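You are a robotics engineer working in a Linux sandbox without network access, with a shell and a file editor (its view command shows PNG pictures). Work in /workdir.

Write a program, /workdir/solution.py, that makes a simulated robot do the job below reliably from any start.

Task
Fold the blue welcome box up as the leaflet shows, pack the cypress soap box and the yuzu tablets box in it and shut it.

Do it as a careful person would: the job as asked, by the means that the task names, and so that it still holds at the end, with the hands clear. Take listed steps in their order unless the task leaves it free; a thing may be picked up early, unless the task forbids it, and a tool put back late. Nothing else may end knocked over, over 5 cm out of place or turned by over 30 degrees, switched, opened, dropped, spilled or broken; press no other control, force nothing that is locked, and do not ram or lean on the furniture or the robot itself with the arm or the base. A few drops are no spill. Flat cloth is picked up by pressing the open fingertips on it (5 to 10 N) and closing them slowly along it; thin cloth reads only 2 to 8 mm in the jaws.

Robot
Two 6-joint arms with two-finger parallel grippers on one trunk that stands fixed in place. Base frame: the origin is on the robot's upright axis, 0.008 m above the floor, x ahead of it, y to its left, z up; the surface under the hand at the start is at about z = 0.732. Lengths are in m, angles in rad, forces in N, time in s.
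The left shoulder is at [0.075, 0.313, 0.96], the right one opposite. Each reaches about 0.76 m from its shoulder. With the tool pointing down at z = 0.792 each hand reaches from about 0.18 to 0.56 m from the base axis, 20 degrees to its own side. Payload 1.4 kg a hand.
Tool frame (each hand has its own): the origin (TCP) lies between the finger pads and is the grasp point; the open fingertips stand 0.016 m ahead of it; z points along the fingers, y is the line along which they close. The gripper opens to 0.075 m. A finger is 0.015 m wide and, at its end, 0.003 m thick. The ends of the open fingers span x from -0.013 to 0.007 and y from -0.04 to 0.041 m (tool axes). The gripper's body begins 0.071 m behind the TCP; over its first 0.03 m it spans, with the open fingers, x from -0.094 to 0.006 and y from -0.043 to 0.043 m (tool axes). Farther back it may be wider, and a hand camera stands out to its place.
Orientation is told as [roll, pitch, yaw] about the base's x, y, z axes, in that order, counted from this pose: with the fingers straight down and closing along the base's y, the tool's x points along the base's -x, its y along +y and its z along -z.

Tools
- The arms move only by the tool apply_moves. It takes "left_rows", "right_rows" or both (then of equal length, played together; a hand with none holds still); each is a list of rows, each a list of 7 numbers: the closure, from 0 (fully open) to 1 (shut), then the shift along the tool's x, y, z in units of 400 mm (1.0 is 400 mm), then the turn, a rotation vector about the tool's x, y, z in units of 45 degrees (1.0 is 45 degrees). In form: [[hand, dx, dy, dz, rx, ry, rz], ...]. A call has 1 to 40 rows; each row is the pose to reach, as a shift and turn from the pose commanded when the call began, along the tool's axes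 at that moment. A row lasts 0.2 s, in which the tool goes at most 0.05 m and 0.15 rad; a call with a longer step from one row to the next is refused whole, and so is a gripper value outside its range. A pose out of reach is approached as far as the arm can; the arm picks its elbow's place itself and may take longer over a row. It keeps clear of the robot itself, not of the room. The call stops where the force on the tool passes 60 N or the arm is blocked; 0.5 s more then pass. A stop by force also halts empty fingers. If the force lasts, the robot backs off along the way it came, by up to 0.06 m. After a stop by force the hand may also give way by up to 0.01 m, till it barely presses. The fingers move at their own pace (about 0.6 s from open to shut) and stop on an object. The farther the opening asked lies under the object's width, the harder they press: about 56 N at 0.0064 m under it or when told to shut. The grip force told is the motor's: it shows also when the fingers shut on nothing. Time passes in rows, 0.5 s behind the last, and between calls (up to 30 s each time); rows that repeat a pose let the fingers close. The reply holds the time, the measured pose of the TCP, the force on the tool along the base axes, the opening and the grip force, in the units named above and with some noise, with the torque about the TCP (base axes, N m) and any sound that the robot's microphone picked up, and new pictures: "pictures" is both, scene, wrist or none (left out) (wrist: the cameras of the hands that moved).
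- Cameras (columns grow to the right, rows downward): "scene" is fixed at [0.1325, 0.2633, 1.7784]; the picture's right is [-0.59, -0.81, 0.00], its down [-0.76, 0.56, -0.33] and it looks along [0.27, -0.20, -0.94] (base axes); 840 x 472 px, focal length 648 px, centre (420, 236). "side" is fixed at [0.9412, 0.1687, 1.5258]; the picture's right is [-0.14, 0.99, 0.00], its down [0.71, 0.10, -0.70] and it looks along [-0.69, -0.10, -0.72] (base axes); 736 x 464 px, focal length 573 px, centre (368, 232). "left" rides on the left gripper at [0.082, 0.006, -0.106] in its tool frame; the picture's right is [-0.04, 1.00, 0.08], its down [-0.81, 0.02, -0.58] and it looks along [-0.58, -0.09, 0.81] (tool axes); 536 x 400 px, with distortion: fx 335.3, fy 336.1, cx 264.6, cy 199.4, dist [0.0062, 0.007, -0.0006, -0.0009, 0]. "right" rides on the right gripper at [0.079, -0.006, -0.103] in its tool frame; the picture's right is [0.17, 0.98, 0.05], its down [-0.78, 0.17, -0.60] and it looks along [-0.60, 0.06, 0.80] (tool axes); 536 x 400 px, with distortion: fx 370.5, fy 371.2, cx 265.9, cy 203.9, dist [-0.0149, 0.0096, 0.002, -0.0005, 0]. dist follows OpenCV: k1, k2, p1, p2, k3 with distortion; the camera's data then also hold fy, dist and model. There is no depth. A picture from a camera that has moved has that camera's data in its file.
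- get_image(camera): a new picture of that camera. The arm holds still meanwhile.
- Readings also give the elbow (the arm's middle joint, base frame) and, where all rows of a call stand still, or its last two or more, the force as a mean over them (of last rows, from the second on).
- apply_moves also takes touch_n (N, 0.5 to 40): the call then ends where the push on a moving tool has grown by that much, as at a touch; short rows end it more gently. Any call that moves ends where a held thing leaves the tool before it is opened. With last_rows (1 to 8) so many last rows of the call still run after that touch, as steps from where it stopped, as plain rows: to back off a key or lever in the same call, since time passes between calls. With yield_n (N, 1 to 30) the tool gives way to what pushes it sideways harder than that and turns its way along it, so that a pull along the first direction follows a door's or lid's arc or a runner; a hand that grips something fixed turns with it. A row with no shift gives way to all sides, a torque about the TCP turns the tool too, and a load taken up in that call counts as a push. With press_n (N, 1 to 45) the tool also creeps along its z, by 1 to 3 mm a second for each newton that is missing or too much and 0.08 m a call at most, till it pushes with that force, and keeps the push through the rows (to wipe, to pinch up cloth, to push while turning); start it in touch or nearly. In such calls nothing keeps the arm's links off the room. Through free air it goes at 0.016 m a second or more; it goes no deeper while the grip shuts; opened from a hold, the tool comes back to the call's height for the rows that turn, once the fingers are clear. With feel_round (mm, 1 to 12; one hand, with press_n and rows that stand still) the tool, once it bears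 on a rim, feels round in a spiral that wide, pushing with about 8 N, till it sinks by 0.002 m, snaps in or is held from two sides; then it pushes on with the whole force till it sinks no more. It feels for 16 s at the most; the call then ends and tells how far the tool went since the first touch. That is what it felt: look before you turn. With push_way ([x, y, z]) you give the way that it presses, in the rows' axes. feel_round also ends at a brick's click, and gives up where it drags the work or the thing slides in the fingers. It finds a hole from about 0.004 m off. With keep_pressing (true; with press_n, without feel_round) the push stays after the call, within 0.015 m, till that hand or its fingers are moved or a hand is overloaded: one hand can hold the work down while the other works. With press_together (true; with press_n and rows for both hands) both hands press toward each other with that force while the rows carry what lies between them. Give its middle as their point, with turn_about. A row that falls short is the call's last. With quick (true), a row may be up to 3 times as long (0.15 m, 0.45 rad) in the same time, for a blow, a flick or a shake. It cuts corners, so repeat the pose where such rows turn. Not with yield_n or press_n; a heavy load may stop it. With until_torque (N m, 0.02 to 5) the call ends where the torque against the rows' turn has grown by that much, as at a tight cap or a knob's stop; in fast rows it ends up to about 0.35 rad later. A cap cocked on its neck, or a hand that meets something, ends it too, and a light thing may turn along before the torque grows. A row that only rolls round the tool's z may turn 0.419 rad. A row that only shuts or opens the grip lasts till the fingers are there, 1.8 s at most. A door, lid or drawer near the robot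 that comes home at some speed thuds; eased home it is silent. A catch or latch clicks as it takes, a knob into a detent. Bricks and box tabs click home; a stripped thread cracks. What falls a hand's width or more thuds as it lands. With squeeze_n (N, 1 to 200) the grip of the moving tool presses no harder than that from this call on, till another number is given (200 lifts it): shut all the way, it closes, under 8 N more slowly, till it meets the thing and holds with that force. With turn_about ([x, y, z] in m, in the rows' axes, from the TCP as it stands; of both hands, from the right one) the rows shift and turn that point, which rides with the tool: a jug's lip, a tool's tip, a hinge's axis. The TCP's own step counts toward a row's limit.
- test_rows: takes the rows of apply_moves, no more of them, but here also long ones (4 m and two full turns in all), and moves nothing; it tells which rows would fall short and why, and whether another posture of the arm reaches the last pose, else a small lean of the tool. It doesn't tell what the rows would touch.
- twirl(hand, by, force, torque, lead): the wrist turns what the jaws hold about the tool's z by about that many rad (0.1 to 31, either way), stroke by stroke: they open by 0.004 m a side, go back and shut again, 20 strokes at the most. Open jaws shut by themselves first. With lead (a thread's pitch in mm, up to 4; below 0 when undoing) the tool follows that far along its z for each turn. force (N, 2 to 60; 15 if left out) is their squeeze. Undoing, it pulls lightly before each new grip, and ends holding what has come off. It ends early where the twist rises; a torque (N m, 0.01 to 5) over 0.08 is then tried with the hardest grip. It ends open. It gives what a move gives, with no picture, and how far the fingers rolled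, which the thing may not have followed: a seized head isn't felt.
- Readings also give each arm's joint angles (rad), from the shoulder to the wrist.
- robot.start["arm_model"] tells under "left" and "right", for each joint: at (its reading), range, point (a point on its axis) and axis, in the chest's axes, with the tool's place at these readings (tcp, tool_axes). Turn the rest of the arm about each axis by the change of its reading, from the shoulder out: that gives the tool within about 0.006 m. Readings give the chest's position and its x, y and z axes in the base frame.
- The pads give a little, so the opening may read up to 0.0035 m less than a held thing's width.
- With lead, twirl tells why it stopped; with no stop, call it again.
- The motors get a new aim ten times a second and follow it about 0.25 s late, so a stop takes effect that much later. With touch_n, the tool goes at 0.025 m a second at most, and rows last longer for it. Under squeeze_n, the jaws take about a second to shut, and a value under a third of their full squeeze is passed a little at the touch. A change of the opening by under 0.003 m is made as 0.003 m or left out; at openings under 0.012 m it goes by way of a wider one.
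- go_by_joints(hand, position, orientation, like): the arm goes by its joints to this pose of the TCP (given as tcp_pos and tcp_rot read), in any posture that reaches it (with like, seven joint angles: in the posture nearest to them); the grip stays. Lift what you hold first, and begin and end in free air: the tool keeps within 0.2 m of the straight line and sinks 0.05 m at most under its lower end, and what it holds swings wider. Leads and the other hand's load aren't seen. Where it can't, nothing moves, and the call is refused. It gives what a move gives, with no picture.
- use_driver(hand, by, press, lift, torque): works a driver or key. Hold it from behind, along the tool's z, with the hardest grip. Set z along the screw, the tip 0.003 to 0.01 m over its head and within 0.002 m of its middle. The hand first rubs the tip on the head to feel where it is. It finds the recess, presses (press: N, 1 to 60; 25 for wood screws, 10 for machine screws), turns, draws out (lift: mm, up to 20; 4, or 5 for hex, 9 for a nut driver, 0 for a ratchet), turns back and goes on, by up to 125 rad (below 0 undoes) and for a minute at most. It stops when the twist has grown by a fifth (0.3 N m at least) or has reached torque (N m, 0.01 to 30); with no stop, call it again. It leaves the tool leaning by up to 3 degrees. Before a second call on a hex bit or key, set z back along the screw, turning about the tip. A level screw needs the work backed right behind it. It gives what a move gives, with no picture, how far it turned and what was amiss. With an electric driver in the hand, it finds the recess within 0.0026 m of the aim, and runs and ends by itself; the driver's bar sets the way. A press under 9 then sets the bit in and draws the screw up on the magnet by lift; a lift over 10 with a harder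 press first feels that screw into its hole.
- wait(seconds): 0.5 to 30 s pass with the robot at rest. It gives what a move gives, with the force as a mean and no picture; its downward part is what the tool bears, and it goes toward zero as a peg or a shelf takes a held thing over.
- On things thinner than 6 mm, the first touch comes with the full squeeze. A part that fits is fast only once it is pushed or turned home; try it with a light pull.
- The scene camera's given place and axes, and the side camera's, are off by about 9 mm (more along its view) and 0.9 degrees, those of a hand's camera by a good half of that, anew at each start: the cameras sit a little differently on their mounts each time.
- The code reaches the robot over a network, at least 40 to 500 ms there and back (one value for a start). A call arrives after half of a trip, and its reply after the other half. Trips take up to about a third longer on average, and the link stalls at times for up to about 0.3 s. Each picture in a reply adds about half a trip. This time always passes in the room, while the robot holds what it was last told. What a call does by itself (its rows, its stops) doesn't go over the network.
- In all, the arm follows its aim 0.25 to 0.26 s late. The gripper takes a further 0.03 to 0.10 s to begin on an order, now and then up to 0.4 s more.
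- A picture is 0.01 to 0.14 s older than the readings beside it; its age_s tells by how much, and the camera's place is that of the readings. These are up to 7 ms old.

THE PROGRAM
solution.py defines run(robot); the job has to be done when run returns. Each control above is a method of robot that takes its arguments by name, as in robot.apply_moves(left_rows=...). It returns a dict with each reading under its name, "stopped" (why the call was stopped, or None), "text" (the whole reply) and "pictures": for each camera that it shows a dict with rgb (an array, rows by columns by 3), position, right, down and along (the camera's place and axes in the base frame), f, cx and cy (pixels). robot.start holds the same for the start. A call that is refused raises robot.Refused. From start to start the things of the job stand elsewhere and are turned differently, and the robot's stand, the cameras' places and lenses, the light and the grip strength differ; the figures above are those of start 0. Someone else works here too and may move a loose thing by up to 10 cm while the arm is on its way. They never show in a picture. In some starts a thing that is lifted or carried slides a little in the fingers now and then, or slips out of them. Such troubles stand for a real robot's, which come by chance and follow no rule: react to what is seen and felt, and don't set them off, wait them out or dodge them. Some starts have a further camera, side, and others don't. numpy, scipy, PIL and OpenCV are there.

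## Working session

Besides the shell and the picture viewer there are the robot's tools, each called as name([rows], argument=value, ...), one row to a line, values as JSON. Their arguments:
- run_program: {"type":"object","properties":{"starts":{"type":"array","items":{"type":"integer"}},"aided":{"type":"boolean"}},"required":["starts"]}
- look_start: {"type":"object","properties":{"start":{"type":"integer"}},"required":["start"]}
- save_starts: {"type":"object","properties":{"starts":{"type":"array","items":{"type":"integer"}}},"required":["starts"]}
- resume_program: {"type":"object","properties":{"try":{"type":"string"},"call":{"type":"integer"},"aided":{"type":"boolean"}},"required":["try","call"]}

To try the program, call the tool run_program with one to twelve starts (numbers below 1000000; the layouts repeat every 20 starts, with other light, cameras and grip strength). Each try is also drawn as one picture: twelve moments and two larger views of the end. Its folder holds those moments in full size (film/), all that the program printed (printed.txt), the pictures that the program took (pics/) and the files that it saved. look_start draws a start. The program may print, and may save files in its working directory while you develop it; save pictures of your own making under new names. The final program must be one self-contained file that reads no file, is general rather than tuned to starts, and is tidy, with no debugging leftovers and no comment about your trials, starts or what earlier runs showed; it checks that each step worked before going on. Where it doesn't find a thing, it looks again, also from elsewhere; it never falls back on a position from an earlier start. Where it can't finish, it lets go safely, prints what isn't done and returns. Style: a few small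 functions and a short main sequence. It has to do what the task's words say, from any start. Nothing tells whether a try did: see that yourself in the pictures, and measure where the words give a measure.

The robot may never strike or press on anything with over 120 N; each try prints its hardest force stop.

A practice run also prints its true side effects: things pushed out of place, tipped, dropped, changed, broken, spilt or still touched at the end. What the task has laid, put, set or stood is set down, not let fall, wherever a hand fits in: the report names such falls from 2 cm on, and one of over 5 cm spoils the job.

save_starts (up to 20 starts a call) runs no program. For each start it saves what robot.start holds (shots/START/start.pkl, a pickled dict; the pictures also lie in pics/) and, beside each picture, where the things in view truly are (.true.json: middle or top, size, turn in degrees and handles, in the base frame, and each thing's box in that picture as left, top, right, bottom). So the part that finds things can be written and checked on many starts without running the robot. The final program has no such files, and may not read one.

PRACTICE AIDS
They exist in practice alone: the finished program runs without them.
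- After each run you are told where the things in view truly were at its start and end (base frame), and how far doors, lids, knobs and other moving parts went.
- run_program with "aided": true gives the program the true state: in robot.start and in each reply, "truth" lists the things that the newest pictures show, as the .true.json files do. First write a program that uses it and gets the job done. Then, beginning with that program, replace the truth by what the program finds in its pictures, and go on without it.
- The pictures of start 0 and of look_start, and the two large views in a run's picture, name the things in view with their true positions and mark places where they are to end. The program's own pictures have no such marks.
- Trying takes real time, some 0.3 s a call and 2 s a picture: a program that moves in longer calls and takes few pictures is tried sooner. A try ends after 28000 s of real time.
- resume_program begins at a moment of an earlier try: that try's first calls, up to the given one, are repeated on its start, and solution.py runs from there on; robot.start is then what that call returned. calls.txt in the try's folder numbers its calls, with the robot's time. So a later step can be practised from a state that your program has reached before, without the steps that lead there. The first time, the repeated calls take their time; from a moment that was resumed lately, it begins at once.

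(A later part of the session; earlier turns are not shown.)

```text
truly, at the start (base frame, m): blue welcome box middle [0.394, 0.13, 0.739], turned -95.0 degrees; cypress soap box middle [0.581, -0.092, 0.746], turned 88.0 degrees; blue welcome box inside top [0.398, 0.13, 0.74], turned -95.0 degrees; yuzu tablets box middle [0.56, 0.368, 0.745], turned 99.0 degrees; blue welcome box left inner wall middle [0.411, 0.316, 0.739], turned to -0.0 degrees (shut 90.0, open 0.0); blue welcome box left front ear middle [0.326, 0.249, 0.739], turned to -0.0 degrees (shut 90.0, open 0.0); blue welcome box left wall top middle [0.408, 0.284, 0.739], turned to -0.0 degrees (shut 90.0, open 0.0); blue welcome box left outer wall middle [0.405, 0.252, 0.739], turned to -0.0 degrees (shut 90.0, open 0.0); blue welcome box right inner wall middle [0.377, -0.055, 0.739], turned to -0.0 degrees (shut 90.0, open 0.0); blue welcome box right wall top middle [0.38, -0.024, 0.739], turned to -0.0 degrees (shut 90.0, open 0.0); blue welcome box left back ear middle [0.483, 0.235, 0.739], turned to 0.0 degrees (shut 90.0, open 0.0)
truly, at the end (base frame, m): blue welcome box middle [0.384, 0.02, 0.739], turned -90.0 degrees; cypress soap box middle [0.396, 0.02, 0.749], turned 90.0 degrees; blue welcome box inside top [0.388, 0.02, 0.74], turned -90.0 degrees; yuzu tablets box middle [0.397, 0.021, 0.765], turned 90.0 degrees; blue welcome box left wall top middle [0.384, 0.11, 0.797], turned to 94.1 degrees (shut 90.0, open 0.0); blue welcome box right wall top middle [0.384, -0.07, 0.797], turned to 92.8 degrees (shut 90.0, open 0.0); blue welcome box left front ear middle [0.355, 0.11, 0.767], turned to 89.4 degrees (shut 90.0, open 0.0); blue welcome box right front ear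 middle [0.355, -0.07, 0.767], turned to 89.4 degrees (shut 90.0, open 0.0); blue welcome box left outer wall middle [0.384, 0.113, 0.768], turned to 89.5 degrees (shut 90.0, open 0.0); blue welcome box right outer wall middle [0.384, -0.074, 0.768], turned to 89.5 degrees (shut 90.0, open 0.0); blue welcome box left inner wall middle [0.384, 0.106, 0.768], turned to 85.2 degrees (shut 90.0, open 0.0); blue welcome box left lid wing middle [0.385, 0.101, 0.773], turned to 93.2 degrees (shut 90.0, open 0.0); blue welcome box right inner wall middle [0.384, -0.067, 0.768], turned to 86.5 degrees (shut 90.0, open 0.0); blue welcome box right lid wing middle [0.385, -0.062, 0.773], turned to 90.7 degrees (shut 90.0, open 0.0); blue welcome box left back ear middle [0.413, 0.11, 0.766], turned to 89.5 degrees (shut 90.0, open 0.0); blue welcome box right back ear middle [0.412, -0.07, 0.766], turned to 89.5 degrees (shut 90.0, open 0.0)
truly, parts that move: blue welcome box left inner wall turns from 90 (shut) to 0 (open) degrees: -0 at the start, -0 to 108.9 on the way, 85.2 at the end; blue welcome box left front ear turns from 90 (shut) to 0 (open) degrees: -0 at the start, -21.8 to 147.4 on the way, 89.4 at the end; blue welcome box left wall top turns from 90 (shut) to 0 (open) degrees: -0 at the start, -0 to 99.6 on the way, 94.1 at the end; blue welcome box left outer wall turns from 90 (shut) to 0 (open) degrees: -0 at the start, -0 to 90.4 on the way, 89.5 at the end; blue welcome box right inner wall turns from 90 (shut) to 0 (open) degrees: -0 at the start, -0.1 to 110.1 on the way, 86.5 at the end; blue welcome box right wall top turns from 90 (shut) to 0 (open) degrees: -0 at the start, -0.6 to 98.4 on the way, 92.8 at the end; blue welcome box left back ear turns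 from 90 (shut) to 0 (open) degrees: 0 at the start, -21.7 to 146.6 on the way, 89.5 at the end; blue welcome box front wall turns from 90 (shut) to 0 (open) degrees: 0 at the start, 0 to 146.1 on the way, 89.3 at the end
DONE 1481 s

start 51: the program ran to its end; ended at 1211 s after 500 calls; force stops 0; side effects: none; picture: runs/081_start51/film.png
truly, at the start (base frame, m): blue welcome box middle [0.294, 0.115, 0.736], turned -85.0 degrees; cypress soap box middle [0.473, -0.088, 0.743], turned 67.0 degrees; blue welcome box inside top [0.298, 0.116, 0.737], turned -85.0 degrees; yuzu tablets box middle [0.372, 0.489, 0.743], turned 26.0 degrees; blue welcome box left inner wall middle [0.279, 0.301, 0.736], turned to -0.0 degrees (shut 90.0, open 0.0); blue welcome box left wall top middle [0.282, 0.27, 0.736], turned to -0.0 degrees (shut 90.0, open 0.0); blue welcome box left outer wall middle [0.284, 0.238, 0.736], turned to -0.0 degrees (shut 90.0, open 0.0); blue welcome box left front ear middle [0.206, 0.221, 0.736], turned to -0.0 degrees (shut 90.0, open 0.0); blue welcome box right inner wall middle [0.309, -0.07, 0.736], turned to -0.0 degrees (shut 90.0, open 0.0); blue welcome box left back ear middle [0.364, 0.234, 0.736], turned to 0.0 degrees (shut 90.0, open 0.0); blue welcome box right wall top middle [0.306, -0.039, 0.736], turned to -0.0 degrees (shut 90.0, open 0.0); blue pyjama top middle [0.466, 0.738, 0.768], its own corners (two of the hem, then the upper outer ends) [[0.507, 0.645, 0.737], [0.502, 0.737, 0.735], [0.531, 0.813, 0.738], [0.374, 0.695, 0.735]], the middle of its top edge [0.417, 0.828, 0.745], 23% lying open
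truly, at the end (base frame, m): blue welcome box middle [0.384, 0.014, 0.736], turned -92.0 degrees; cypress soap box middle [0.396, 0.014, 0.746], turned 87.0 degrees; blue welcome box inside top [0.388, 0.014, 0.737], turned -92.0 degrees; yuzu tablets box middle [0.397, 0.013, 0.763], turned -92.0 degrees; blue welcome box right wall top middle [0.38, -0.076, 0.793], turned to 93.1 degrees (shut 90.0, open 0.0); blue welcome box left wall top middle [0.387, 0.104, 0.793], turned to 94.1 degrees (shut 90.0, open 0.0); blue welcome box right front ear middle [0.35, -0.075, 0.763], turned to 89.4 degrees (shut 90.0, open 0.0); blue welcome box left front ear middle [0.358, 0.106, 0.763], turned to 89.4 degrees (shut 90.0, open 0.0); blue welcome box right outer wall middle [0.38, -0.079, 0.765], turned to 89.5 degrees (shut 90.0, open 0.0); blue welcome box right inner wall middle [0.38, -0.072, 0.765], turned to 86.2 degrees (shut 90.0, open 0.0); blue welcome box right lid wing middle [0.381, -0.067, 0.77], turned to 91.0 degrees (shut 90.0, open 0.0); blue welcome box left outer wall middle [0.388, 0.108, 0.765], turned to 89.5 degrees (shut 90.0, open 0.0); blue welcome box left lid wing middle [0.388, 0.096, 0.77], turned to 90.4 degrees (shut 90.0, open 0.0); blue welcome box left inner wall middle [0.387, 0.101, 0.765], turned to 85.2 degrees (shut 90.0, open 0.0); blue welcome box right back ear middle [0.408, -0.077, 0.763], turned to 89.5 degrees (shut 90.0, open 0.0); blue welcome box left back ear middle [0.416, 0.103, 0.763], turned to 89.5 degrees (shut 90.0, open 0.0)
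truly, parts that move: blue welcome box left inner wall turns from 90 (shut) to 0 (open) degrees: -0 at the start, -0 to 110.1 on the way, 85.2 at the end; blue welcome box left wall top turns from 90 (shut) to 0 (open) degrees: -0 at the start, -0 to 99.6 on the way, 94.1 at the end; blue welcome box left outer wall turns from 90 (shut) to 0 (open) degrees: -0 at the start, -0 to 90.4 on the way, 89.5 at the end; blue welcome box left front ear turns from 90 (shut) to 0 (open) degrees: -0 at the start, -66.7 to 149.2 on the way, 89.4 at the end; blue welcome box right inner wall turns from 90 (shut) to 0 (open) degrees: -0 at the start, -0 to 111 on the way, 86.2 at the end; blue welcome box left back ear turns from 90 (shut) to 0 (open) degrees: 0 at the start, -24.4 to 148.9 on the way, 89.5 at the end; blue welcome box right wall top turns from 90 (shut) to 0 (open) degrees: -0 at the start, -0.6 to 99.4 on the way, 93.1 at the end; blue welcome box left lid wing turns from 90 (shut) to 0 (open) degrees: 0 at the start, -0.7 to 156.7 on the way, 90.4 at the end
DONE 1687 s

start 52: the program ran to its end; ended at 980 s after 475 calls; force stops 0; side effects: none; picture: runs/081_start52/film.png
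truly, at the start (base frame, m): blue welcome box middle [0.267, 0.041, 0.732], turned -118.0 degrees; cypress soap box middle [0.454, -0.223, 0.739], turned -158.0 degrees; blue welcome box inside top [0.27, 0.039, 0.733], turned -118.0 degrees; yuzu tablets box middle [0.463, 0.354, 0.738], turned 130.0 degrees; blue pyjama top middle [0.595, 0.621, 0.764], its own corners (two of the hem, then the upper outer ends) [[0.618, 0.522, 0.733], [0.629, 0.614, 0.731], [0.672, 0.683, 0.734], [0.497, 0.596, 0.731]], the middle of its top edge [0.562, 0.719, 0.741], 23% lying open; blue welcome box left inner wall middle [0.355, 0.205, 0.732], turned to -0.0 degrees (shut 90.0, open 0.0); blue welcome box right lid wing middle [0.359, -0.126, 0.732], turned to 0.0 degrees (shut 90.0, open 0.0); blue welcome box left wall top middle [0.34, 0.177, 0.732], turned to -0.0 degrees (shut 90.0, open 0.0); blue welcome box left front ear middle [0.25, 0.177, 0.732], turned to -0.0 degrees (shut 90.0, open 0.0); blue welcome box right back ear middle [0.283, -0.096, 0.732], turned to 0.0 degrees (shut 90.0, open 0.0)
truly, at the end (base frame, m): blue welcome box middle [0.387, 0.0, 0.732], turned -91.0 degrees; cypress soap box middle [0.398, -0.001, 0.742], turned -91.0 degrees; blue welcome box inside top [0.391, 0.0, 0.733], turned -91.0 degrees; yuzu tablets box middle [0.395, 0.002, 0.759], turned 89.0 degrees; blue welcome box right wall top middle [0.386, -0.09, 0.789], turned to 93.2 degrees (shut 90.0, open 0.0); blue welcome box left wall top middle [0.388, 0.09, 0.789], turned to 92.4 degrees (shut 90.0, open 0.0); blue welcome box left front ear middle [0.358, 0.09, 0.759], turned to 89.4 degrees (shut 90.0, open 0.0); blue welcome box right outer wall middle [0.386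, -0.094, 0.761], turned to 89.5 degrees (shut 90.0, open 0.0); blue welcome box right lid wing middle [0.387, -0.082, 0.766], turned to 89.4 degrees (shut 90.0, open 0.0); blue welcome box right inner wall middle [0.386, -0.086, 0.761], turned to 86.0 degrees (shut 90.0, open 0.0); blue welcome box left outer wall middle [0.388, 0.093, 0.761], turned to 89.5 degrees (shut 90.0, open 0.0); blue welcome box left lid wing middle [0.389, 0.082, 0.766], turned to 89.5 degrees (shut 90.0, open 0.0); blue welcome box left inner wall middle [0.388, 0.086, 0.761], turned to 86.9 degrees (shut 90.0, open 0.0); blue welcome box right back ear middle [0.414, -0.09, 0.759], turned to 89.5 degrees (shut 90.0, open 0.0); blue welcome box left back ear middle [0.416, 0.09, 0.759], turned to 89.5 degrees (shut 90.0, open 0.0); blue welcome box front wall middle [0.335, 0.0, 0.76], turned to 89.2 degrees (shut 90.0, open 0.0)
truly, parts that move: blue welcome box left inner wall turns from 90 (shut) to 0 (open) degrees: -0 at the start, -0 to 111 on the way, 86.9 at the end; blue welcome box right lid wing turns from 90 (shut) to 0 (open) degrees: 0 at the start, -0.5 to 157 on the way, 89.4 at the end; blue welcome box left wall top turns from 90 (shut) to 0 (open) degrees: -0 at the start, -0 to 99.4 on the way, 92.4 at the end; blue welcome box left front ear turns from 90 (shut) to 0 (open) degrees: -0 at the start, -12 to 147.9 on the way, 89.4 at the end; blue welcome box right back ear turns from 90 (shut) to 0 (open) degrees: 0 at the start, -8.5 to 147.8 on the way, 89.5 at the end; blue welcome box left outer wall turns from 90 (shut) to 0 (open) degrees: -0 at the start, -0 to 90.4 on the way, 89.5 at the end; blue welcome box left back ear turns from 90 (shut) to 0 (open)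 degrees: 0 at the start, -8.5 to 149.2 on the way, 89.5 at the end; blue welcome box left lid wing turns from 90 (shut) to 0 (open) degrees: 0 at the start, -0.6 to 156.2 on the way, 89.5 at the end
DONE 1544 s

start 53: the program ran to its end; ended at 1241 s after 562 calls; force stops 0; side effects: none; picture: runs/081_start53/film.png
truly, at the start (base frame, m): blue welcome box middle [0.252, -0.098, 0.747], turned -104.0 degrees; cypress soap box middle [0.363, -0.357, 0.754], turned 154.0 degrees; blue welcome box inside top [0.256, -0.099, 0.748], turned -104.0 degrees; yuzu tablets box middle [0.539, 0.209, 0.754], turned -139.0 degrees; blue welcome box right back ear middle [0.302, -0.226, 0.747], turned to 0.0 degrees (shut 90.0, open 0.0); blue welcome box right lid wing middle [0.382, -0.236, 0.747], turned to 0.0 degrees (shut 90.0, open 0.0); blue welcome box right outer wall middle [0.223, -0.217, 0.747], turned to -0.0 degrees (shut 90.0, open 0.0); blue welcome box right wall top middle [0.215, -0.248, 0.747], turned to -0.0 degrees (shut 90.0, open 0.0); blue welcome box back wall middle [0.33, -0.117, 0.747], turned to -0.0 degrees (shut 90.0, open 0.0); blue welcome box right inner wall middle [0.207, -0.279, 0.747], turned to -0.0 degrees (shut 90.0, open 0.0); blue welcome box lid middle [0.407, -0.136, 0.747], turned to -0.0 degrees (shut 90.0, open 0.0); blue welcome box tuck flap middle [0.48, -0.154, 0.747], turned to -0.0 degrees (shut 90.0, open 0.0); blue welcome box right front ear middle [0.148, -0.188, 0.747], turned to -0.0 degrees (shut 90.0, open 0.0); blue welcome box front wall middle [0.174, -0.079, 0.747], turned to 0.0 degrees (shut 90.0, open 0.0); blue welcome box left lid wing middle [0.432, -0.036, 0.747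], turned to 0.0 degrees (shut 90.0, open 0.0); blue welcome box left back ear middle [0.356, -0.008, 0.747], turned to 0.0 degrees (shut 90.0, open 0.0)
truly, at the end (base frame, m): blue welcome box middle [0.397, -0.017, 0.747], turned -87.0 degrees; cypress soap box middle [0.409, -0.013, 0.757], turned -86.0 degrees; blue welcome box inside top [0.401, -0.017, 0.748], turned -87.0 degrees; yuzu tablets box middle [0.407, -0.02, 0.774], turned 92.0 degrees; blue welcome box right wall top middle [0.402, -0.108, 0.805], turned to 93.2 degrees (shut 90.0, open 0.0); blue welcome box right front ear middle [0.372, -0.109, 0.775], turned to 89.5 degrees (shut 90.0, open 0.0); blue welcome box left wall top middle [0.393, 0.073, 0.805], turned to 93.0 degrees (shut 90.0, open 0.0); blue welcome box right outer wall middle [0.402, -0.111, 0.776], turned to 89.5 degrees (shut 90.0, open 0.0); blue welcome box left front ear middle [0.364, 0.071, 0.775], turned to 89.4 degrees (shut 90.0, open 0.0); blue welcome box right lid wing middle [0.402, -0.099, 0.781], turned to 91.9 degrees (shut 90.0, open 0.0); blue welcome box right inner wall middle [0.401, -0.104, 0.776], turned to 86.1 degrees (shut 90.0, open 0.0); blue welcome box left outer wall middle [0.393, 0.076, 0.776], turned to 89.5 degrees (shut 90.0, open 0.0); blue welcome box left lid wing middle [0.395, 0.065, 0.781], turned to 89.1 degrees (shut 90.0, open 0.0); blue welcome box left inner wall middle [0.393, 0.069, 0.776], turned to 86.3 degrees (shut 90.0, open 0.0); blue welcome box right back ear middle [0.43, -0.106, 0.774], turned to 89.5 degrees (shut 90.0, open 0.0); blue welcome box left back ear middle [0.422, 0.074, 0.774], turned to 89.4 degrees (shut 90.0, open 0.0)
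truly, parts that move: blue welcome box right back ear turns from 90 (shut) to 0 (open) degrees: 0 at the start, -4.5 to 148.9 on the way, 89.5 at the end; blue welcome box right lid wing turns from 90 (shut) to 0 (open) degrees: 0 at the start, -1 to 159.7 on the way, 91.9 at the end; blue welcome box right outer wall turns from 90 (shut) to 0 (open) degrees: -0 at the start, -2.2 to 90.6 on the way, 89.5 at the end; blue welcome box right wall top turns from 90 (shut) to 0 (open) degrees: -0 at the start, -0.4 to 94.4 on the way, 93.2 at the end; blue welcome box back wall turns from 90 (shut) to 0 (open) degrees: -0 at the start, -0 to 138.6 on the way, 91.2 at the end; blue welcome box right inner wall turns from 90 (shut) to 0 (open) degrees: -0 at the start, -0 to 120.6 on the way, 86.1 at the end; blue welcome box lid turns from 90 (shut) to 0 (open) degrees: -0 at the start, -7.6 to 91.4 on the way, 91.4 at the end; blue welcome box tuck flap turns from 90 (shut) to 0 (open) degrees: -0 at the start, -0.2 to 112.8 on the way, 88.2 at the end
DONE 1888 s

start 54: the program ran to its end; ended at 907 s after 458 calls; force stops 0; side effects: none; picture: runs/081_start54/film.png
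truly, at the start (base frame, m): blue welcome box middle [0.429, -0.057, 0.736], turned -134.0 degrees; cypress soap box middle [0.505, -0.312, 0.744], turned -115.0 degrees; blue welcome box inside top [0.432, -0.06, 0.738], turned -134.0 degrees; yuzu tablets box middle [0.601, 0.391, 0.742], turned -64.0 degrees; blue welcome box left front ear middle [0.451, 0.079, 0.736], turned to -0.0 degrees (shut 90.0, open 0.0); blue welcome box right front ear middle [0.294, -0.082, 0.736], turned to -0.0 degrees (shut 90.0, open 0.0); blue welcome box right outer wall middle [0.343, -0.145, 0.736], turned to -0.0 degrees (shut 90.0, open 0.0); blue welcome box right wall top middle [0.321, -0.168, 0.736], turned to -0.0 degrees (shut 90.0, open 0.0); blue welcome box right inner wall middle [0.299, -0.191, 0.736], turned to -0.0 degrees (shut 90.0, open 0.0); blue welcome box front wall middle [0.371, -0.001, 0.736], turned to 0.0 degrees (shut 90.0, open 0.0); blue welcome box right back ear middle [0.407, -0.193, 0.736], turned to 0.0 degrees (shut 90.0, open 0.0); blue welcome box left outer wall middle [0.514, 0.031, 0.736], turned to -0.0 degrees (shut 90.0, open 0.0); blue welcome box left wall top middle [0.537, 0.054, 0.736], turned to -0.0 degrees (shut 90.0, open 0.0); blue welcome box back wall middle [0.487, -0.113, 0.736], turned to -0.0 degrees (shut 90.0, open 0.0); blue welcome box left inner wall middle [0.559, 0.076, 0.736], turned to -0.0 degrees (shut 90.0, open 0.0); blue welcome box right lid wing middle [0.471, -0.242, 0.736], turned to 0.0 degrees (shut 90.0, open 0.0)
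truly, at the end (base frame, m): blue welcome box middle [0.384, -0.006, 0.736], turned -90.0 degrees; cypress soap box middle [0.396, -0.008, 0.747], turned -89.0 degrees; blue welcome box inside top [0.388, -0.006, 0.738], turned -90.0 degrees; yuzu tablets box middle [0.392, -0.006, 0.763], turned -90.0 degrees; blue welcome box right wall top middle [0.384, -0.096, 0.794], turned to 92.1 degrees (shut 90.0, open 0.0); blue welcome box right front ear middle [0.354, -0.096, 0.764], turned to 89.4 degrees (shut 90.0, open 0.0); blue welcome box left wall top middle [0.384, 0.084, 0.794], turned to 92.0 degrees (shut 90.0, open 0.0); blue welcome box right outer wall middle [0.384, -0.1, 0.766], turned to 89.5 degrees (shut 90.0, open 0.0); blue welcome box left front ear middle [0.355, 0.084, 0.764], turned to 89.4 degrees (shut 90.0, open 0.0); blue welcome box right lid wing middle [0.385, -0.088, 0.771], turned to 91.0 degrees (shut 90.0, open 0.0); blue welcome box right inner wall middle [0.384, -0.093, 0.766], turned to 87.2 degrees (shut 90.0, open 0.0); blue welcome box left outer wall middle [0.384, 0.087, 0.766], turned to 89.5 degrees (shut 90.0, open 0.0); blue welcome box left inner wall middle [0.384, 0.08, 0.766], turned to 87.3 degrees (shut 90.0, open 0.0); blue welcome box left lid wing middle [0.385, 0.076, 0.771], turned to 90.2 degrees (shut 90.0, open 0.0); blue welcome box right back ear middle [0.412, -0.096, 0.763], turned to 89.5 degrees (shut 90.0, open 0.0); blue welcome box left back ear middle [0.412, 0.084, 0.763], turned to 89.4 degrees (shut 90.0, open 0.0)
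truly, parts that move: blue welcome box left front ear turns from 90 (shut) to 0 (open) degrees: -0 at the start, -20.8 to 150.1 on the way, 89.4 at the end; blue welcome box right front ear turns from 90 (shut) to 0 (open) degrees: -0 at the start, -20.8 to 149.6 on the way, 89.4 at the end; blue welcome box right outer wall turns from 90 (shut) to 0 (open) degrees: -0 at the start, -0.1 to 90.4 on the way, 89.5 at the end; blue welcome box right wall top turns from 90 (shut) to 0 (open) degrees: -0 at the start, -0.6 to 98.4 on the way, 92.1 at the end; blue welcome box right inner wall turns from 90 (shut) to 0 (open) degrees: -0 at the start, -0.1 to 111 on the way, 87.2 at the end; blue welcome box front wall turns from 90 (shut) to 0 (open) degrees: 0 at the start, 0 to 145.7 on the way, 89.2 at the end; blue welcome box right back ear turns from 90 (shut) to 0 (open) degrees: 0 at the start, -21.6 to 150.2 on the way, 89.5 at the end; blue welcome box left outer wall turns from 90 (shut) to 0 (open) degrees: -0 at the start, -0 to 90.4 on the way, 89.5 at the end
DONE 1470 s

start 57: the program ran to its end; ended at 860 s after 420 calls; force stops 1, the hardest at 60 N; side effects: none; picture: runs/081_start57/film.png
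truly, at the start (base frame, m): blue welcome box middle [0.319, -0.067, 0.743], turned -101.0 degrees; cypress soap box middle [0.576, -0.334, 0.75], turned 0.0 degrees; blue welcome box inside top [0.323, -0.068, 0.744], turned -101.0 degrees; yuzu tablets box middle [0.492, 0.277, 0.75], turned 167.0 degrees; blue welcome box left inner wall middle [0.353, 0.116, 0.743], turned to -0.0 degrees (shut 90.0, open 0.0); blue welcome box left wall top middle [0.347, 0.085, 0.743], turned to -0.0 degrees (shut 90.0, open 0.0); blue welcome box left outer wall middle [0.341, 0.054, 0.743], turned to -0.0 degrees (shut 90.0, open 0.0); blue welcome box left front ear middle [0.262, 0.058, 0.743], turned to -0.0 degrees (shut 90.0, open 0.0); blue welcome box left back ear middle [0.417, 0.029, 0.743], turned to 0.0 degrees (shut 90.0, open 0.0); blue welcome box front wall middle [0.24, -0.052, 0.743], turned to 0.0 degrees (shut 90.0, open 0.0); blue welcome box left lid wing middle [0.495, 0.005, 0.743], turned to 0.0 degrees (shut 90.0, open 0.0); blue welcome box back wall middle [0.398, -0.081, 0.743], turned to -0.0 degrees (shut 90.0, open 0.0); blue welcome box lid middle [0.476, -0.096, 0.743], turned to -0.0 degrees (shut 90.0, open 0.0); blue welcome box right front ear middle [0.221, -0.163, 0.743], turned to -0.0 degrees (shut 90.0, open 0.0); blue welcome box right inner wall middle [0.285, -0.25, 0.743], turned to -0.0 degrees (shut 90.0, open 0.0); blue welcome box right outer wall middle [0.297, -0.187, 0.743], turned to -0.0 degrees (shut 90.0, open 0.0)
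truly, at the end (base frame, m): blue welcome box middle [0.375, -0.002, 0.743], turned -91.0 degrees; cypress soap box middle [0.387, 0.005, 0.753], turned 90.0 degrees; blue welcome box inside top [0.379, -0.002, 0.744], turned -91.0 degrees; yuzu tablets box middle [0.394, -0.004, 0.771], turned 88.0 degrees; blue welcome box right wall top middle [0.373, -0.093, 0.8], turned to 93.8 degrees (shut 90.0, open 0.0); blue welcome box right front ear middle [0.344, -0.092, 0.77], turned to 89.4 degrees (shut 90.0, open 0.0); blue welcome box left wall top middle [0.378, 0.088, 0.8], turned to 94.0 degrees (shut 90.0, open 0.0); blue welcome box right outer wall middle [0.373, -0.096, 0.772], turned to 89.5 degrees (shut 90.0, open 0.0); blue welcome box left front ear middle [0.348, 0.088, 0.77], turned to 89.4 degrees (shut 90.0, open 0.0); blue welcome box right lid wing middle [0.375, -0.085, 0.777], turned to 89.4 degrees (shut 90.0, open 0.0); blue welcome box right inner wall middle [0.373, -0.089, 0.772], turned to 85.4 degrees (shut 90.0, open 0.0); blue welcome box left outer wall middle [0.378, 0.091, 0.772], turned to 89.5 degrees (shut 90.0, open 0.0); blue welcome box left lid wing middle [0.379, 0.08, 0.777], turned to 90.2 degrees (shut 90.0, open 0.0); blue welcome box left inner wall middle [0.378, 0.084, 0.772], turned to 85.3 degrees (shut 90.0, open 0.0); blue welcome box left back ear middle [0.406, 0.087, 0.77], turned to 89.5 degrees (shut 90.0, open 0.0); blue welcome box lid middle [0.376, -0.002, 0.798], turned to 91.5 degrees (shut 90.0, open 0.0)
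truly, parts that move: blue welcome box left inner wall turns from 90 (shut) to 0 (open) degrees: -0 at the start, -0 to 110.9 on the way, 85.3 at the end; blue welcome box left wall top turns from 90 (shut) to 0 (open) degrees: -0 at the start, -0 to 99.6 on the way, 94 at the end; blue welcome box left outer wall turns from 90 (shut) to 0 (open) degrees: -0 at the start, -0 to 90.4 on the way, 89.5 at the end; blue welcome box left front ear turns from 90 (shut) to 0 (open) degrees: -0 at the start, -22.7 to 150.4 on the way, 89.4 at the end; blue welcome box left back ear turns from 90 (shut) to 0 (open) degrees: 0 at the start, -24.2 to 147.9 on the way, 89.5 at the end; blue welcome box front wall turns from 90 (shut) to 0 (open) degrees: 0 at the start, 0 to 146.4 on the way, 89.3 at the end; blue welcome box left lid wing turns from 90 (shut) to 0 (open) degrees: 0 at the start, -0.2 to 157 on the way, 90.2 at the end; blue welcome box back wall turns from 90 (shut) to 0 (open) degrees: -0 at the start, -0 to 146.6 on the way, 91.1 at the end
DONE 1374 s

start 58: the program ran to its end; ended at 425 s after 221 calls; force stops 0; side effects: none; picture: runs/081_start58/film.png
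truly, at the start (base frame, m): blue welcome box middle [0.359, -0.02, 0.742], turned -105.0 degrees; cypress soap box middle [0.588, -0.226, 0.75], turned 120.0 degrees; blue welcome box inside top [0.363, -0.021, 0.744], turned -105.0 degrees; yuzu tablets box middle [0.354, 0.377, 0.749], turned 50.0 degrees; blue welcome box left front ear middle [0.312, 0.109, 0.742], turned to -0.0 degrees (shut 90.0, open 0.0); blue welcome box left outer wall middle [0.391, 0.099, 0.742], turned to -0.0 degrees (shut 90.0, open 0.0); blue welcome box left wall top middle [0.4, 0.13, 0.742], turned to -0.0 degrees (shut 90.0, open 0.0); blue welcome box left inner wall middle [0.408, 0.16, 0.742], turned to -0.0 degrees (shut 90.0, open 0.0); blue welcome box front wall middle [0.282, 0.001, 0.742], turned to 0.0 degrees (shut 90.0, open 0.0); blue welcome box left back ear middle [0.465, 0.068, 0.742], turned to 0.0 degrees (shut 90.0, open 0.0); blue welcome box back wall middle [0.437, -0.04, 0.742], turned to -0.0 degrees (shut 90.0, open 0.0); blue welcome box right front ear middle [0.254, -0.108, 0.742], turned to -0.0 degrees (shut 90.0, open 0.0); blue welcome box left lid wing middle [0.54, 0.039, 0.742], turned to 0.0 degrees (shut 90.0, open 0.0); blue welcome box right outer wall middle [0.328, -0.138, 0.742], turned to -0.0 degrees (shut 90.0, open 0.0); blue welcome box lid middle [0.513, -0.061, 0.742], turned to -0.0 degrees (shut 90.0, open 0.0); blue welcome box right back ear middle [0.407, -0.149, 0.742], turned to 0.0 degrees (shut 90.0, open 0.0)
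truly, at the end (base frame, m): blue welcome box middle [0.376, -0.005, 0.742], turned -92.0 degrees; cypress soap box middle [0.588, -0.226, 0.75], turned 120.0 degrees; blue welcome box inside top [0.38, -0.005, 0.744], turned -92.0 degrees; yuzu tablets box middle [0.354, 0.377, 0.749], turned 50.0 degrees; blue welcome box right front ear middle [0.312, -0.113, 0.77], turned to -20.1 degrees (shut 90.0, open 0.0); blue welcome box right inner wall middle [0.368, -0.191, 0.742], turned to 0.5 degrees (shut 90.0, open 0.0); blue welcome box left front ear middle [0.321, 0.109, 0.77], turned to -20.1 degrees (shut 90.0, open 0.0); blue welcome box right wall top middle [0.369, -0.16, 0.742], turned to -0.5 degrees (shut 90.0, open 0.0); blue welcome box right lid wing middle [0.446, -0.111, 0.848], turned to 0.0 degrees (shut 90.0, open 0.0); blue welcome box left inner wall middle [0.384, 0.181, 0.742], turned to -0.0 degrees (shut 90.0, open 0.0); blue welcome box right outer wall middle [0.371, -0.127, 0.742], turned to 0.0 degrees (shut 90.0, open 0.0); blue welcome box left wall top middle [0.382, 0.15, 0.742], turned to 0.1 degrees (shut 90.0, open 0.0); blue welcome box right back ear middle [0.429, -0.12, 0.769], turned to -1.2 degrees (shut 90.0, open 0.0); blue welcome box left lid wing middle [0.454, 0.095, 0.848], turned to 1.4 degrees (shut 90.0, open 0.0); blue welcome box left outer wall middle [0.381, 0.117, 0.742], turned to 0.0 degrees (shut 90.0, open 0.0); blue welcome box left back ear middle [0.439, 0.105, 0.769], turned to -1.2 degrees (shut 90.0, open 0.0)
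truly, parts that move: blue welcome box left front ear turns from 90 (shut) to 0 (open) degrees: -0 at the start, -42 to 0.7 on the way, -20.1 at the end; blue welcome box left outer wall turns from 90 (shut) to 0 (open) degrees: -0 at the start, -0 to 0.9 on the way, 0 at the end; blue welcome box left wall top turns from 90 (shut) to 0 (open) degrees: -0 at the start, -0 to 0.5 on the way, 0.1 at the end; blue welcome box left inner wall turns from 90 (shut) to 0 (open) degrees: -0 at the start, -0 to 0.1 on the way, -0 at the end; blue welcome box front wall turns from 90 (shut) to 0 (open) degrees: 0 at the start, 0 to 151.9 on the way, 90.3 at the end; blue welcome box left back ear turns from 90 (shut) to 0 (open) degrees: 0 at the start, -3 to 3.8 on the way, -1.2 at the end; blue welcome box back wall turns from 90 (shut) to 0 (open) degrees: -0 at the start, -0 to 77.3 on the way, 77.1 at the end; blue welcome box right front ear turns from 90 (shut) to 0 (open) degrees: -0 at the start, -42 to -0 on the way, -20.1 at the end
FAILED the front flap stays at only 71 degrees 727 s
```

```bash
cd /workdir && python3 dev/sum.py 081 | cut -c1-420
```

```text
081_start40 [59 spot 0.99@447,397 e2,1,1 | 0.54@452,-232 e1,-3,1] set_aside pry=16 slide pry=12 122:pry=19 back=78 slide front=86 press=87 ear=85 ear=87 ear=87 ear=87 roll=87 seat=92 roll=82 [298 ! draw_down+8 left hand : row 2 (row 2: robot's body; short by 0.005 m and 0.017 rad)] [299 ! draw_down+8 left hand : row 1 (row 1: robot's body; short by 0.019 m and 0.052 rad)] seat=92 put_in put_in wing=91 wing=92 close_l
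081_start42 set_aside slide pry=6 114:pry=18 pry=7 slide pry=17 back=77 front=85 press=81 ear=85 ear=86 ear=84 ear=86 roll=77 [268 ! draw_down+8 right hand : row 2 (row 2: robot's body; short by 0.01 m and 0.035 rad)] seat=94 roll=83 [303 e0,-1,0 lo67-34] seat=92 put_in put_in wing=93 wing=90 close_lid=92 [448 DONE]
081_start43 [59 spot 1.34@485,372 e-2,-1,0 | 0.58@397,-209 e-2,0,1] set_aside slide pry=16 slide pry=15 back=77 slide front=84 press=83 ear=85 ear=86 ear=85 ear=86 roll=82 seat=92 roll=87 seat=93 put_in put_in wing=91 wing=90 close_lid=91 [441 DONE]
081_start45 set_aside [68 TROUBLE a small box is not in the jaws] 74:set_aside slide pry=17 slide pry=16 back=8 162:back=8 173:back=8 184:back=8 [195 FAILED the back flap stays at only 8 degrees]
081_start46 [59 spot 0.74@396,501 e2,1,3 | 0.56@437,-126 e1,-1,0] set_aside slide pry=17 slide pry=18 back=77 slide front=86 press=84 ear=84 ear=86 ear=85 ear=86 roll=83 seat=94 roll=90 [307 e1,-1,1 lo68-35] seat=93 put_in put_in wing=91 wing=91 close_lid=91 [456 DONE]
081_start50 [59 spot 0.87@560,348 e0,3,2 | 0.57@576,-112 e0,0,1] set_aside slide pry=17 slide pry=13 139:pry=20 back=78 front=86 press=85 ear=84 ear=85 ear=85 ear=86 roll=90 seat=93 roll=81 seat=95 put_in put_in [348 ! take+15 heard: crack] wing=81 381:wing=93 wing=91 close_lid=92 [455 DONE]
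081_start51 set_aside slide pry=16 slide pry=13 145:pry=20 back=14 166:back=78 slide front=86 [209 e1,0,0 front86-17] press=93 [225 e1,1,0 front93-24 lfe-33+32 rfe-33+32] 225:press=93 press=86 ear=86 ear=86 ear=86 ear=88 roll=93 seat=93 roll=90 [352 e1,0,0 lo67-34] seat=94 put_in put_in wing=90 wing=91 close_lid=92 [500 DONE]
081_start52 set_aside slide pry=11 109:pry=16 slide pry=13 152:pry=24 back=15 173:back=77 slide front=84 press=82 ear=86 ear=84 ear=85 ear=87 roll=93 seat=93 roll=86 seat=92 put_in put_in wing=90 wing=89 close_lid=91 [475 DONE]
081_start53 set_aside slide pry=13 slide pry=16 slide pry=6 slide pry=13 slide pry=25 back=15 230:back=77 slide front=82 press=81 ear=85 ear=90 ear=86 ear=95 roll=37 [358 ! draw_down+8 right hand : row 5 (row 5: robot's body; short by 0.003 m and 0.0 rad)] 366:roll=91 seat=93 roll=82 seat=93 put_in put_in wing=87 wing=92 close_lid=91 [562 DONE]
081_start54 set_aside slide 116:slide pry=17 slide pry=16 back=77 front=85 press=85 ear=83 ear=86 ear=86 ear=86 roll=83 seat=92 roll=83 seat=92 put_in put_in wing=90 wing=91 close_lid=91 [458 DONE]
081_start57 slide pry=18 slide pry=14 back=77 slide front=86 press=86 ear=85 ear=86 ear=88 ear=87 roll=93 [246 ! draw_down+8 stopped in row 13 (left hand): the force on the tool passed its limit at 60 N (the readings are ] [246 TROUBLE a move has ended early (stopped in row 13 (left hand): the force on the tool passed its limit at 60 N ] seat=95 roll=94 [272 e0,-1,-1 lo66-35] seat=95 put_in put_in wing=90 wing=90 clo
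081_start58 slide pry=16 slide pry=11 119:pry=20 back=77 front=85 [157 e-1,0,0 front85-14] press=89 [173 e-1,0,0 front89-18 lfe-17+15 rfe-17+16] 173:press=89 [189 e0,0,0 front89-18 lfe-17+15 rfe-17+16] 189:press=90 [205 e0,0,0 front90-19 lfe-20+18 rfe-20+18] 205:press=90 [221 e-1,0,0 front90-19 lfe-20+18 rfe-20+19] [221 FAILED the front flap stays at only 71 degrees]
```

```bash
cd /workdir && wc -l src/*.py && cat src/c_see.py
```

```text
  116 src/a_geo.py
   84 src/b_box.py
  169 src/c_see.py
  134 src/d_arm.py
  216 src/e_rig.py
   73 src/f_items.py
  355 src/g_fold.py
  158 src/h_pack.py
  141 src/i_shut.py
   20 src/z_main.py
 1466 total


# ---------------------------------------------------------------- seeing

CELL = 2.
MAP = np.stack(np.meshgrid(np.arange(-100, 900, CELL), np.arange(-700, 700, CELL), 0., indexing='ij'), -1)[:, :, 0]


def cells(points):
    """Where points lie in MAP, as OpenCV's columns and rows."""
    return np.round((points - MAP[0, 0])[:, 1::-1] / CELL).astype(np.int32)


class View:
    """A picture and the pose of its camera."""

    def __init__(self, pic, camera):
        self.pic, self.camera = pic, camera
        rgb = pic['rgb'].astype(np.float32)
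        soft = cv2.GaussianBlur(rgb, (0, 0), .7)
        self.tint = rgb[..., 2] - rgb[..., 0]
        cold = (soft[..., 2] - soft[..., 0]) / (soft.sum(2) + 30)
        self.blue = np.clip(cold / np.clip(.7 * np.median(np.r_[cold[cold > .04], .17]), .06, .12), -1, 1)
        warm = soft[..., 0] - soft[..., 2]
        self.bare = cv2.erode(np.uint8(warm > max(8, .45 * np.percentile(warm, 80))), np.ones((5, 5)))

    def borders(self, camera, folds):
        """The rim points at which blue should end, their pixels and the outward normals there."""
        which = np.arange(len(RIM))
        points, ahead = rim_points(folds, which), rim_points(folds, which, 1.)
        rays = points - camera[:3, 3]
        aside = np.cross(rays, ahead - points)
        aside *= (.5 / self.pic['f'] * norm(rays, axis=1) / (norm(aside, axis=1) + 1e-9))[:, None]
        inner, outer = meets_blue(folds, camera[:3, 3], np.r_[rays - aside, rays + aside]).reshape(2, -1)
        aside *= (1. * inner - outer)[:, None]
        uv, on, off = project(self.pic, camera, [points, ahead, points + aside])
        normals = (on - uv)[:, ::-1] * (1, -1)
        normals *= (np.sign(((off - uv) * normals).sum(1)) / (norm(normals, axis=1) + 1e-9))[:, None]
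        keep = (inner != outer) & (uv > 6).all(1) & (uv < np.subtract(self.blue.shape[::-1], 7)).all(1)
        keep[keep] = meets_blue(folds, camera[:3, 3], (rays - 4.5 * aside)[keep])  # a face seen edge-on shows no colour
        return which[keep], uv[keep], normals[keep]

    def edges(self, camera, folds, reach):
        """Like borders, but with the pixels at which blue does end, looked for within reach."""
        which, uv, normals = self.borders(camera, folds)
        if not len(which):
            return which, uv, normals
        steps = np.arange(-reach - 2.5, reach + 2.6, .5)
        lines, along = uv[:, None] + steps[:, None] * normals[:, None], normals[:, None, ::-1] * (1, -1)
        tint, blue = (sum(sample(m, lines + k * along) for k in (-1, 0, 1)) / 3 for m in (self.tint, self.blue))
        drop = tint[:, 2:-6] - tint[:, 6:-2]
        ends = (blue[:, :-8] > .6) & (np.minimum(blue[:, 6:-2], blue[:, 8:]) < .2)
        i, k = np.arange(len(uv)), np.argmax((drop * ends)[:, 1:-1], 1) + 1
        a, b, c = drop[i, k - 1], drop[i, k], drop[i, k + 1]
        offset = steps[k + 4] + .25 * (a - c) / np.minimum(a - 2 * b + c, -1e-3)
        seen = uv + offset[:, None] * normals
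        across, aside = (np.abs(seen @ d.T - (uv * d).sum(1)) for d in (normals, along[:, 0]))
        rivals = (normals @ normals.T > .8) & (aside < 5) & (across < np.abs(offset)[:, None] - 1)
        found = ends[i, k] & (b >= np.maximum(a, c)) & (b > 8) & ~rivals.any(1)
        return which[found], seen[found], normals[found]

    def support(self, place, folds):
        """How well the picture bears out the box's borders, less the bare table that shows where card should be."""
        _, uv, normals = self.borders(inv(place) @ self.camera, folds)
        if not len(uv):
            return 0.
        inner, *outer = np.maximum(sample(self.blue, np.array([uv + k * normals for k in (-1.8, .8, 1.6)])), 0)
        shape = np.zeros_like(self.bare)
        for p in outlines(place, folds):
            cv2.fillConvexPoly(shape, np.round(project(self.pic, self.camera, p)).astype(np.int32), 1)
        pixel = norm((self.camera - place)[:3, 3]) / self.pic['f']
        return np.sum(inner * (1 - 1.7 * np.minimum(*outer)) - .3) - np.count_nonzero(shape & self.bare) * pixel ** 2 / 15

    def from_above(self, image, height):
        """An image of this view, laid out on MAP at that height."""
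        return sample(image, project(self.pic, self.camera, MAP + (0, 0, height)))


def fit_edges(views, model, sigma, reaches):
    """Fits x so that model(x), each view's camera in the box frame and the folds, explains the edges seen.

    Gives x, its information matrix and the number of rim points that agree."""
    x = np.zeros(len(sigma))
    for reach in reaches:
        cameras, folds = model(x)
        found = [view.edges(camera, folds, reach) for view, camera in zip(views, cameras)]

        def misses(y):
            cameras, folds = model(y)
            return np.concatenate([((project(view.pic, camera, rim_points(folds, which)) - uv) * normals).sum(1)
                                   for view, camera, (which, uv, normals) in zip(views, cameras, found)])

        x, information = solve(misses, sigma, reach / 4, x)
    return x, information, np.sum(np.abs(misses(x)) < .8)


def search_box(view, place, folds, reach, turns):
    """The place near this one at which the box's silhouette covers the blue in the picture best, and how well."""
    half = int(300 / CELL)
    (column, row), = cells(place[None, :3, 3])
    size = 2 * (half + int(reach / CELL)) + 1
    blue = cv2.getRectSubPix(view.from_above(view.blue, place[2, 3]), (size, size), (float(column), float(row)))
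    eye, found = view.camera[:3, 3] - place[:3, 3], []
    for deg in turns:
        turned, shape = pose(rz(deg) @ place[:3, :3]), np.zeros((2 * half + 1,) * 2, np.float32)
        for p in outlines(turned, folds):
            shadow = eye + (p - eye) * eye[2] / (eye[2] - p[:, 2:])
            cv2.fillConvexPoly(shape, np.round(shadow[:, 1::-1] / CELL + half).astype(np.int32), 1)
        pattern = 2 * shape - cv2.dilate(shape, np.ones((17, 17)))
        _, score, _, at_cell = cv2.minMaxLoc(cv2.matchTemplate(blue, pattern, cv2.TM_CCORR))
        shift = CELL * (np.array(at_cell[::-1]) - int(reach / CELL))
        found.append((pose(p=place[:3, 3] + (*shift, 0)) @ turned, score / np.abs(pattern).sum()))
    return max(found, key=lambda f: f[1])


def aim_camera(view, place, spread):
    """The camera's pose, within spread of the given one, at which the flat blank covers the blue in the picture best."""
    inside = np.zeros(MAP.shape[:2], np.uint8)
    for p in outlines(place, {}):
        cv2.fillConvexPoly(inside, cells(p), 1)
    signs = (2. * inside - cv2.dilate(inside, np.ones((21, 21))))[::4, ::4]
    points, signs = MAP[::4, ::4][signs != 0] + (0, 0, place[2, 3] + CARD), signs[signs != 0]
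    camera = view.camera
    for limit in (spread, spread / 2.5, spread / 6):
        tilts = np.linspace(-limit, limit, 9)
        camera = max((camera @ nudge((0, 0, 3 * z, a, b, c)) for a, b, c, z in product(tilts, tilts, *[tilts[1::3]] * 2)),
                     key=lambda m: sample(view.blue, project(view.pic, m, points[None]))[0] @ signs)
    return camera


def fit_camera(view, place, spreads):
    """The camera's pose over the flat blank and its information matrix, or None; its aim may be off by these spreads."""
    def fit(camera):
        x, information, count = fit_edges([view], lambda y: ([camera @ nudge(y)], {}), [15] * 3 + [3] * 3, (14, 9, 5, 3, 2))
        return count, camera @ nudge(x), information

    count, camera, information = max((fit(inv(place) @ aim_camera(view, place, s)) for s in spreads), key=lambda f: f[0])
    return (camera, information) if count > max(60, .25 * len(view.borders(camera, {})[0])) else None


def fit_box(views, place, folds, free):
    """The box's place and free folds from a close guess at them, and the number of rim points that agree."""
    def state(y):
        return place @ pose(rz(y[2]), (*y[:2], 0)), {**folds, **{name: folds[name] + d for name, d in zip(free, y[3:])}}

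    def model(y):
        moved, bent = state(y)
        return [inv(moved) @ view.camera for view in views], bent

    x, _, count = fit_edges(views, model, [10, 10, 5] + [2] * len(free), (8, 4, 2, 2))
    return *state(x), count


def track_box(views, place, folds, choices):
    """The box's place and folds now, from what they were; each of the choices lists what some folds may have become."""
    def refine(place, folds):
        for _ in range(2):
            for choice in choices:
                folds = max(({**folds, **change} for change in choice),
                            key=lambda f: sum(view.support(place, f) for view in views))
            place, folds, count = fit_box(views, place, folds, free)
        return place, folds, count

    named = {name for choice in choices for name in choice[0]}
    free = [name for name in folds if name in named or folds['left outer'] < 82]  # rolled sides make the tray rigid
    guesses = [place, search_box(views[0], place, folds, 130, range(-40, 41, 2))[0]]
    if np.less(gap(*guesses), (5, 2.5)).all():
        guesses.pop()
    return max((refine(guess, folds) for guess in guesses), key=lambda fit: fit[2])
```

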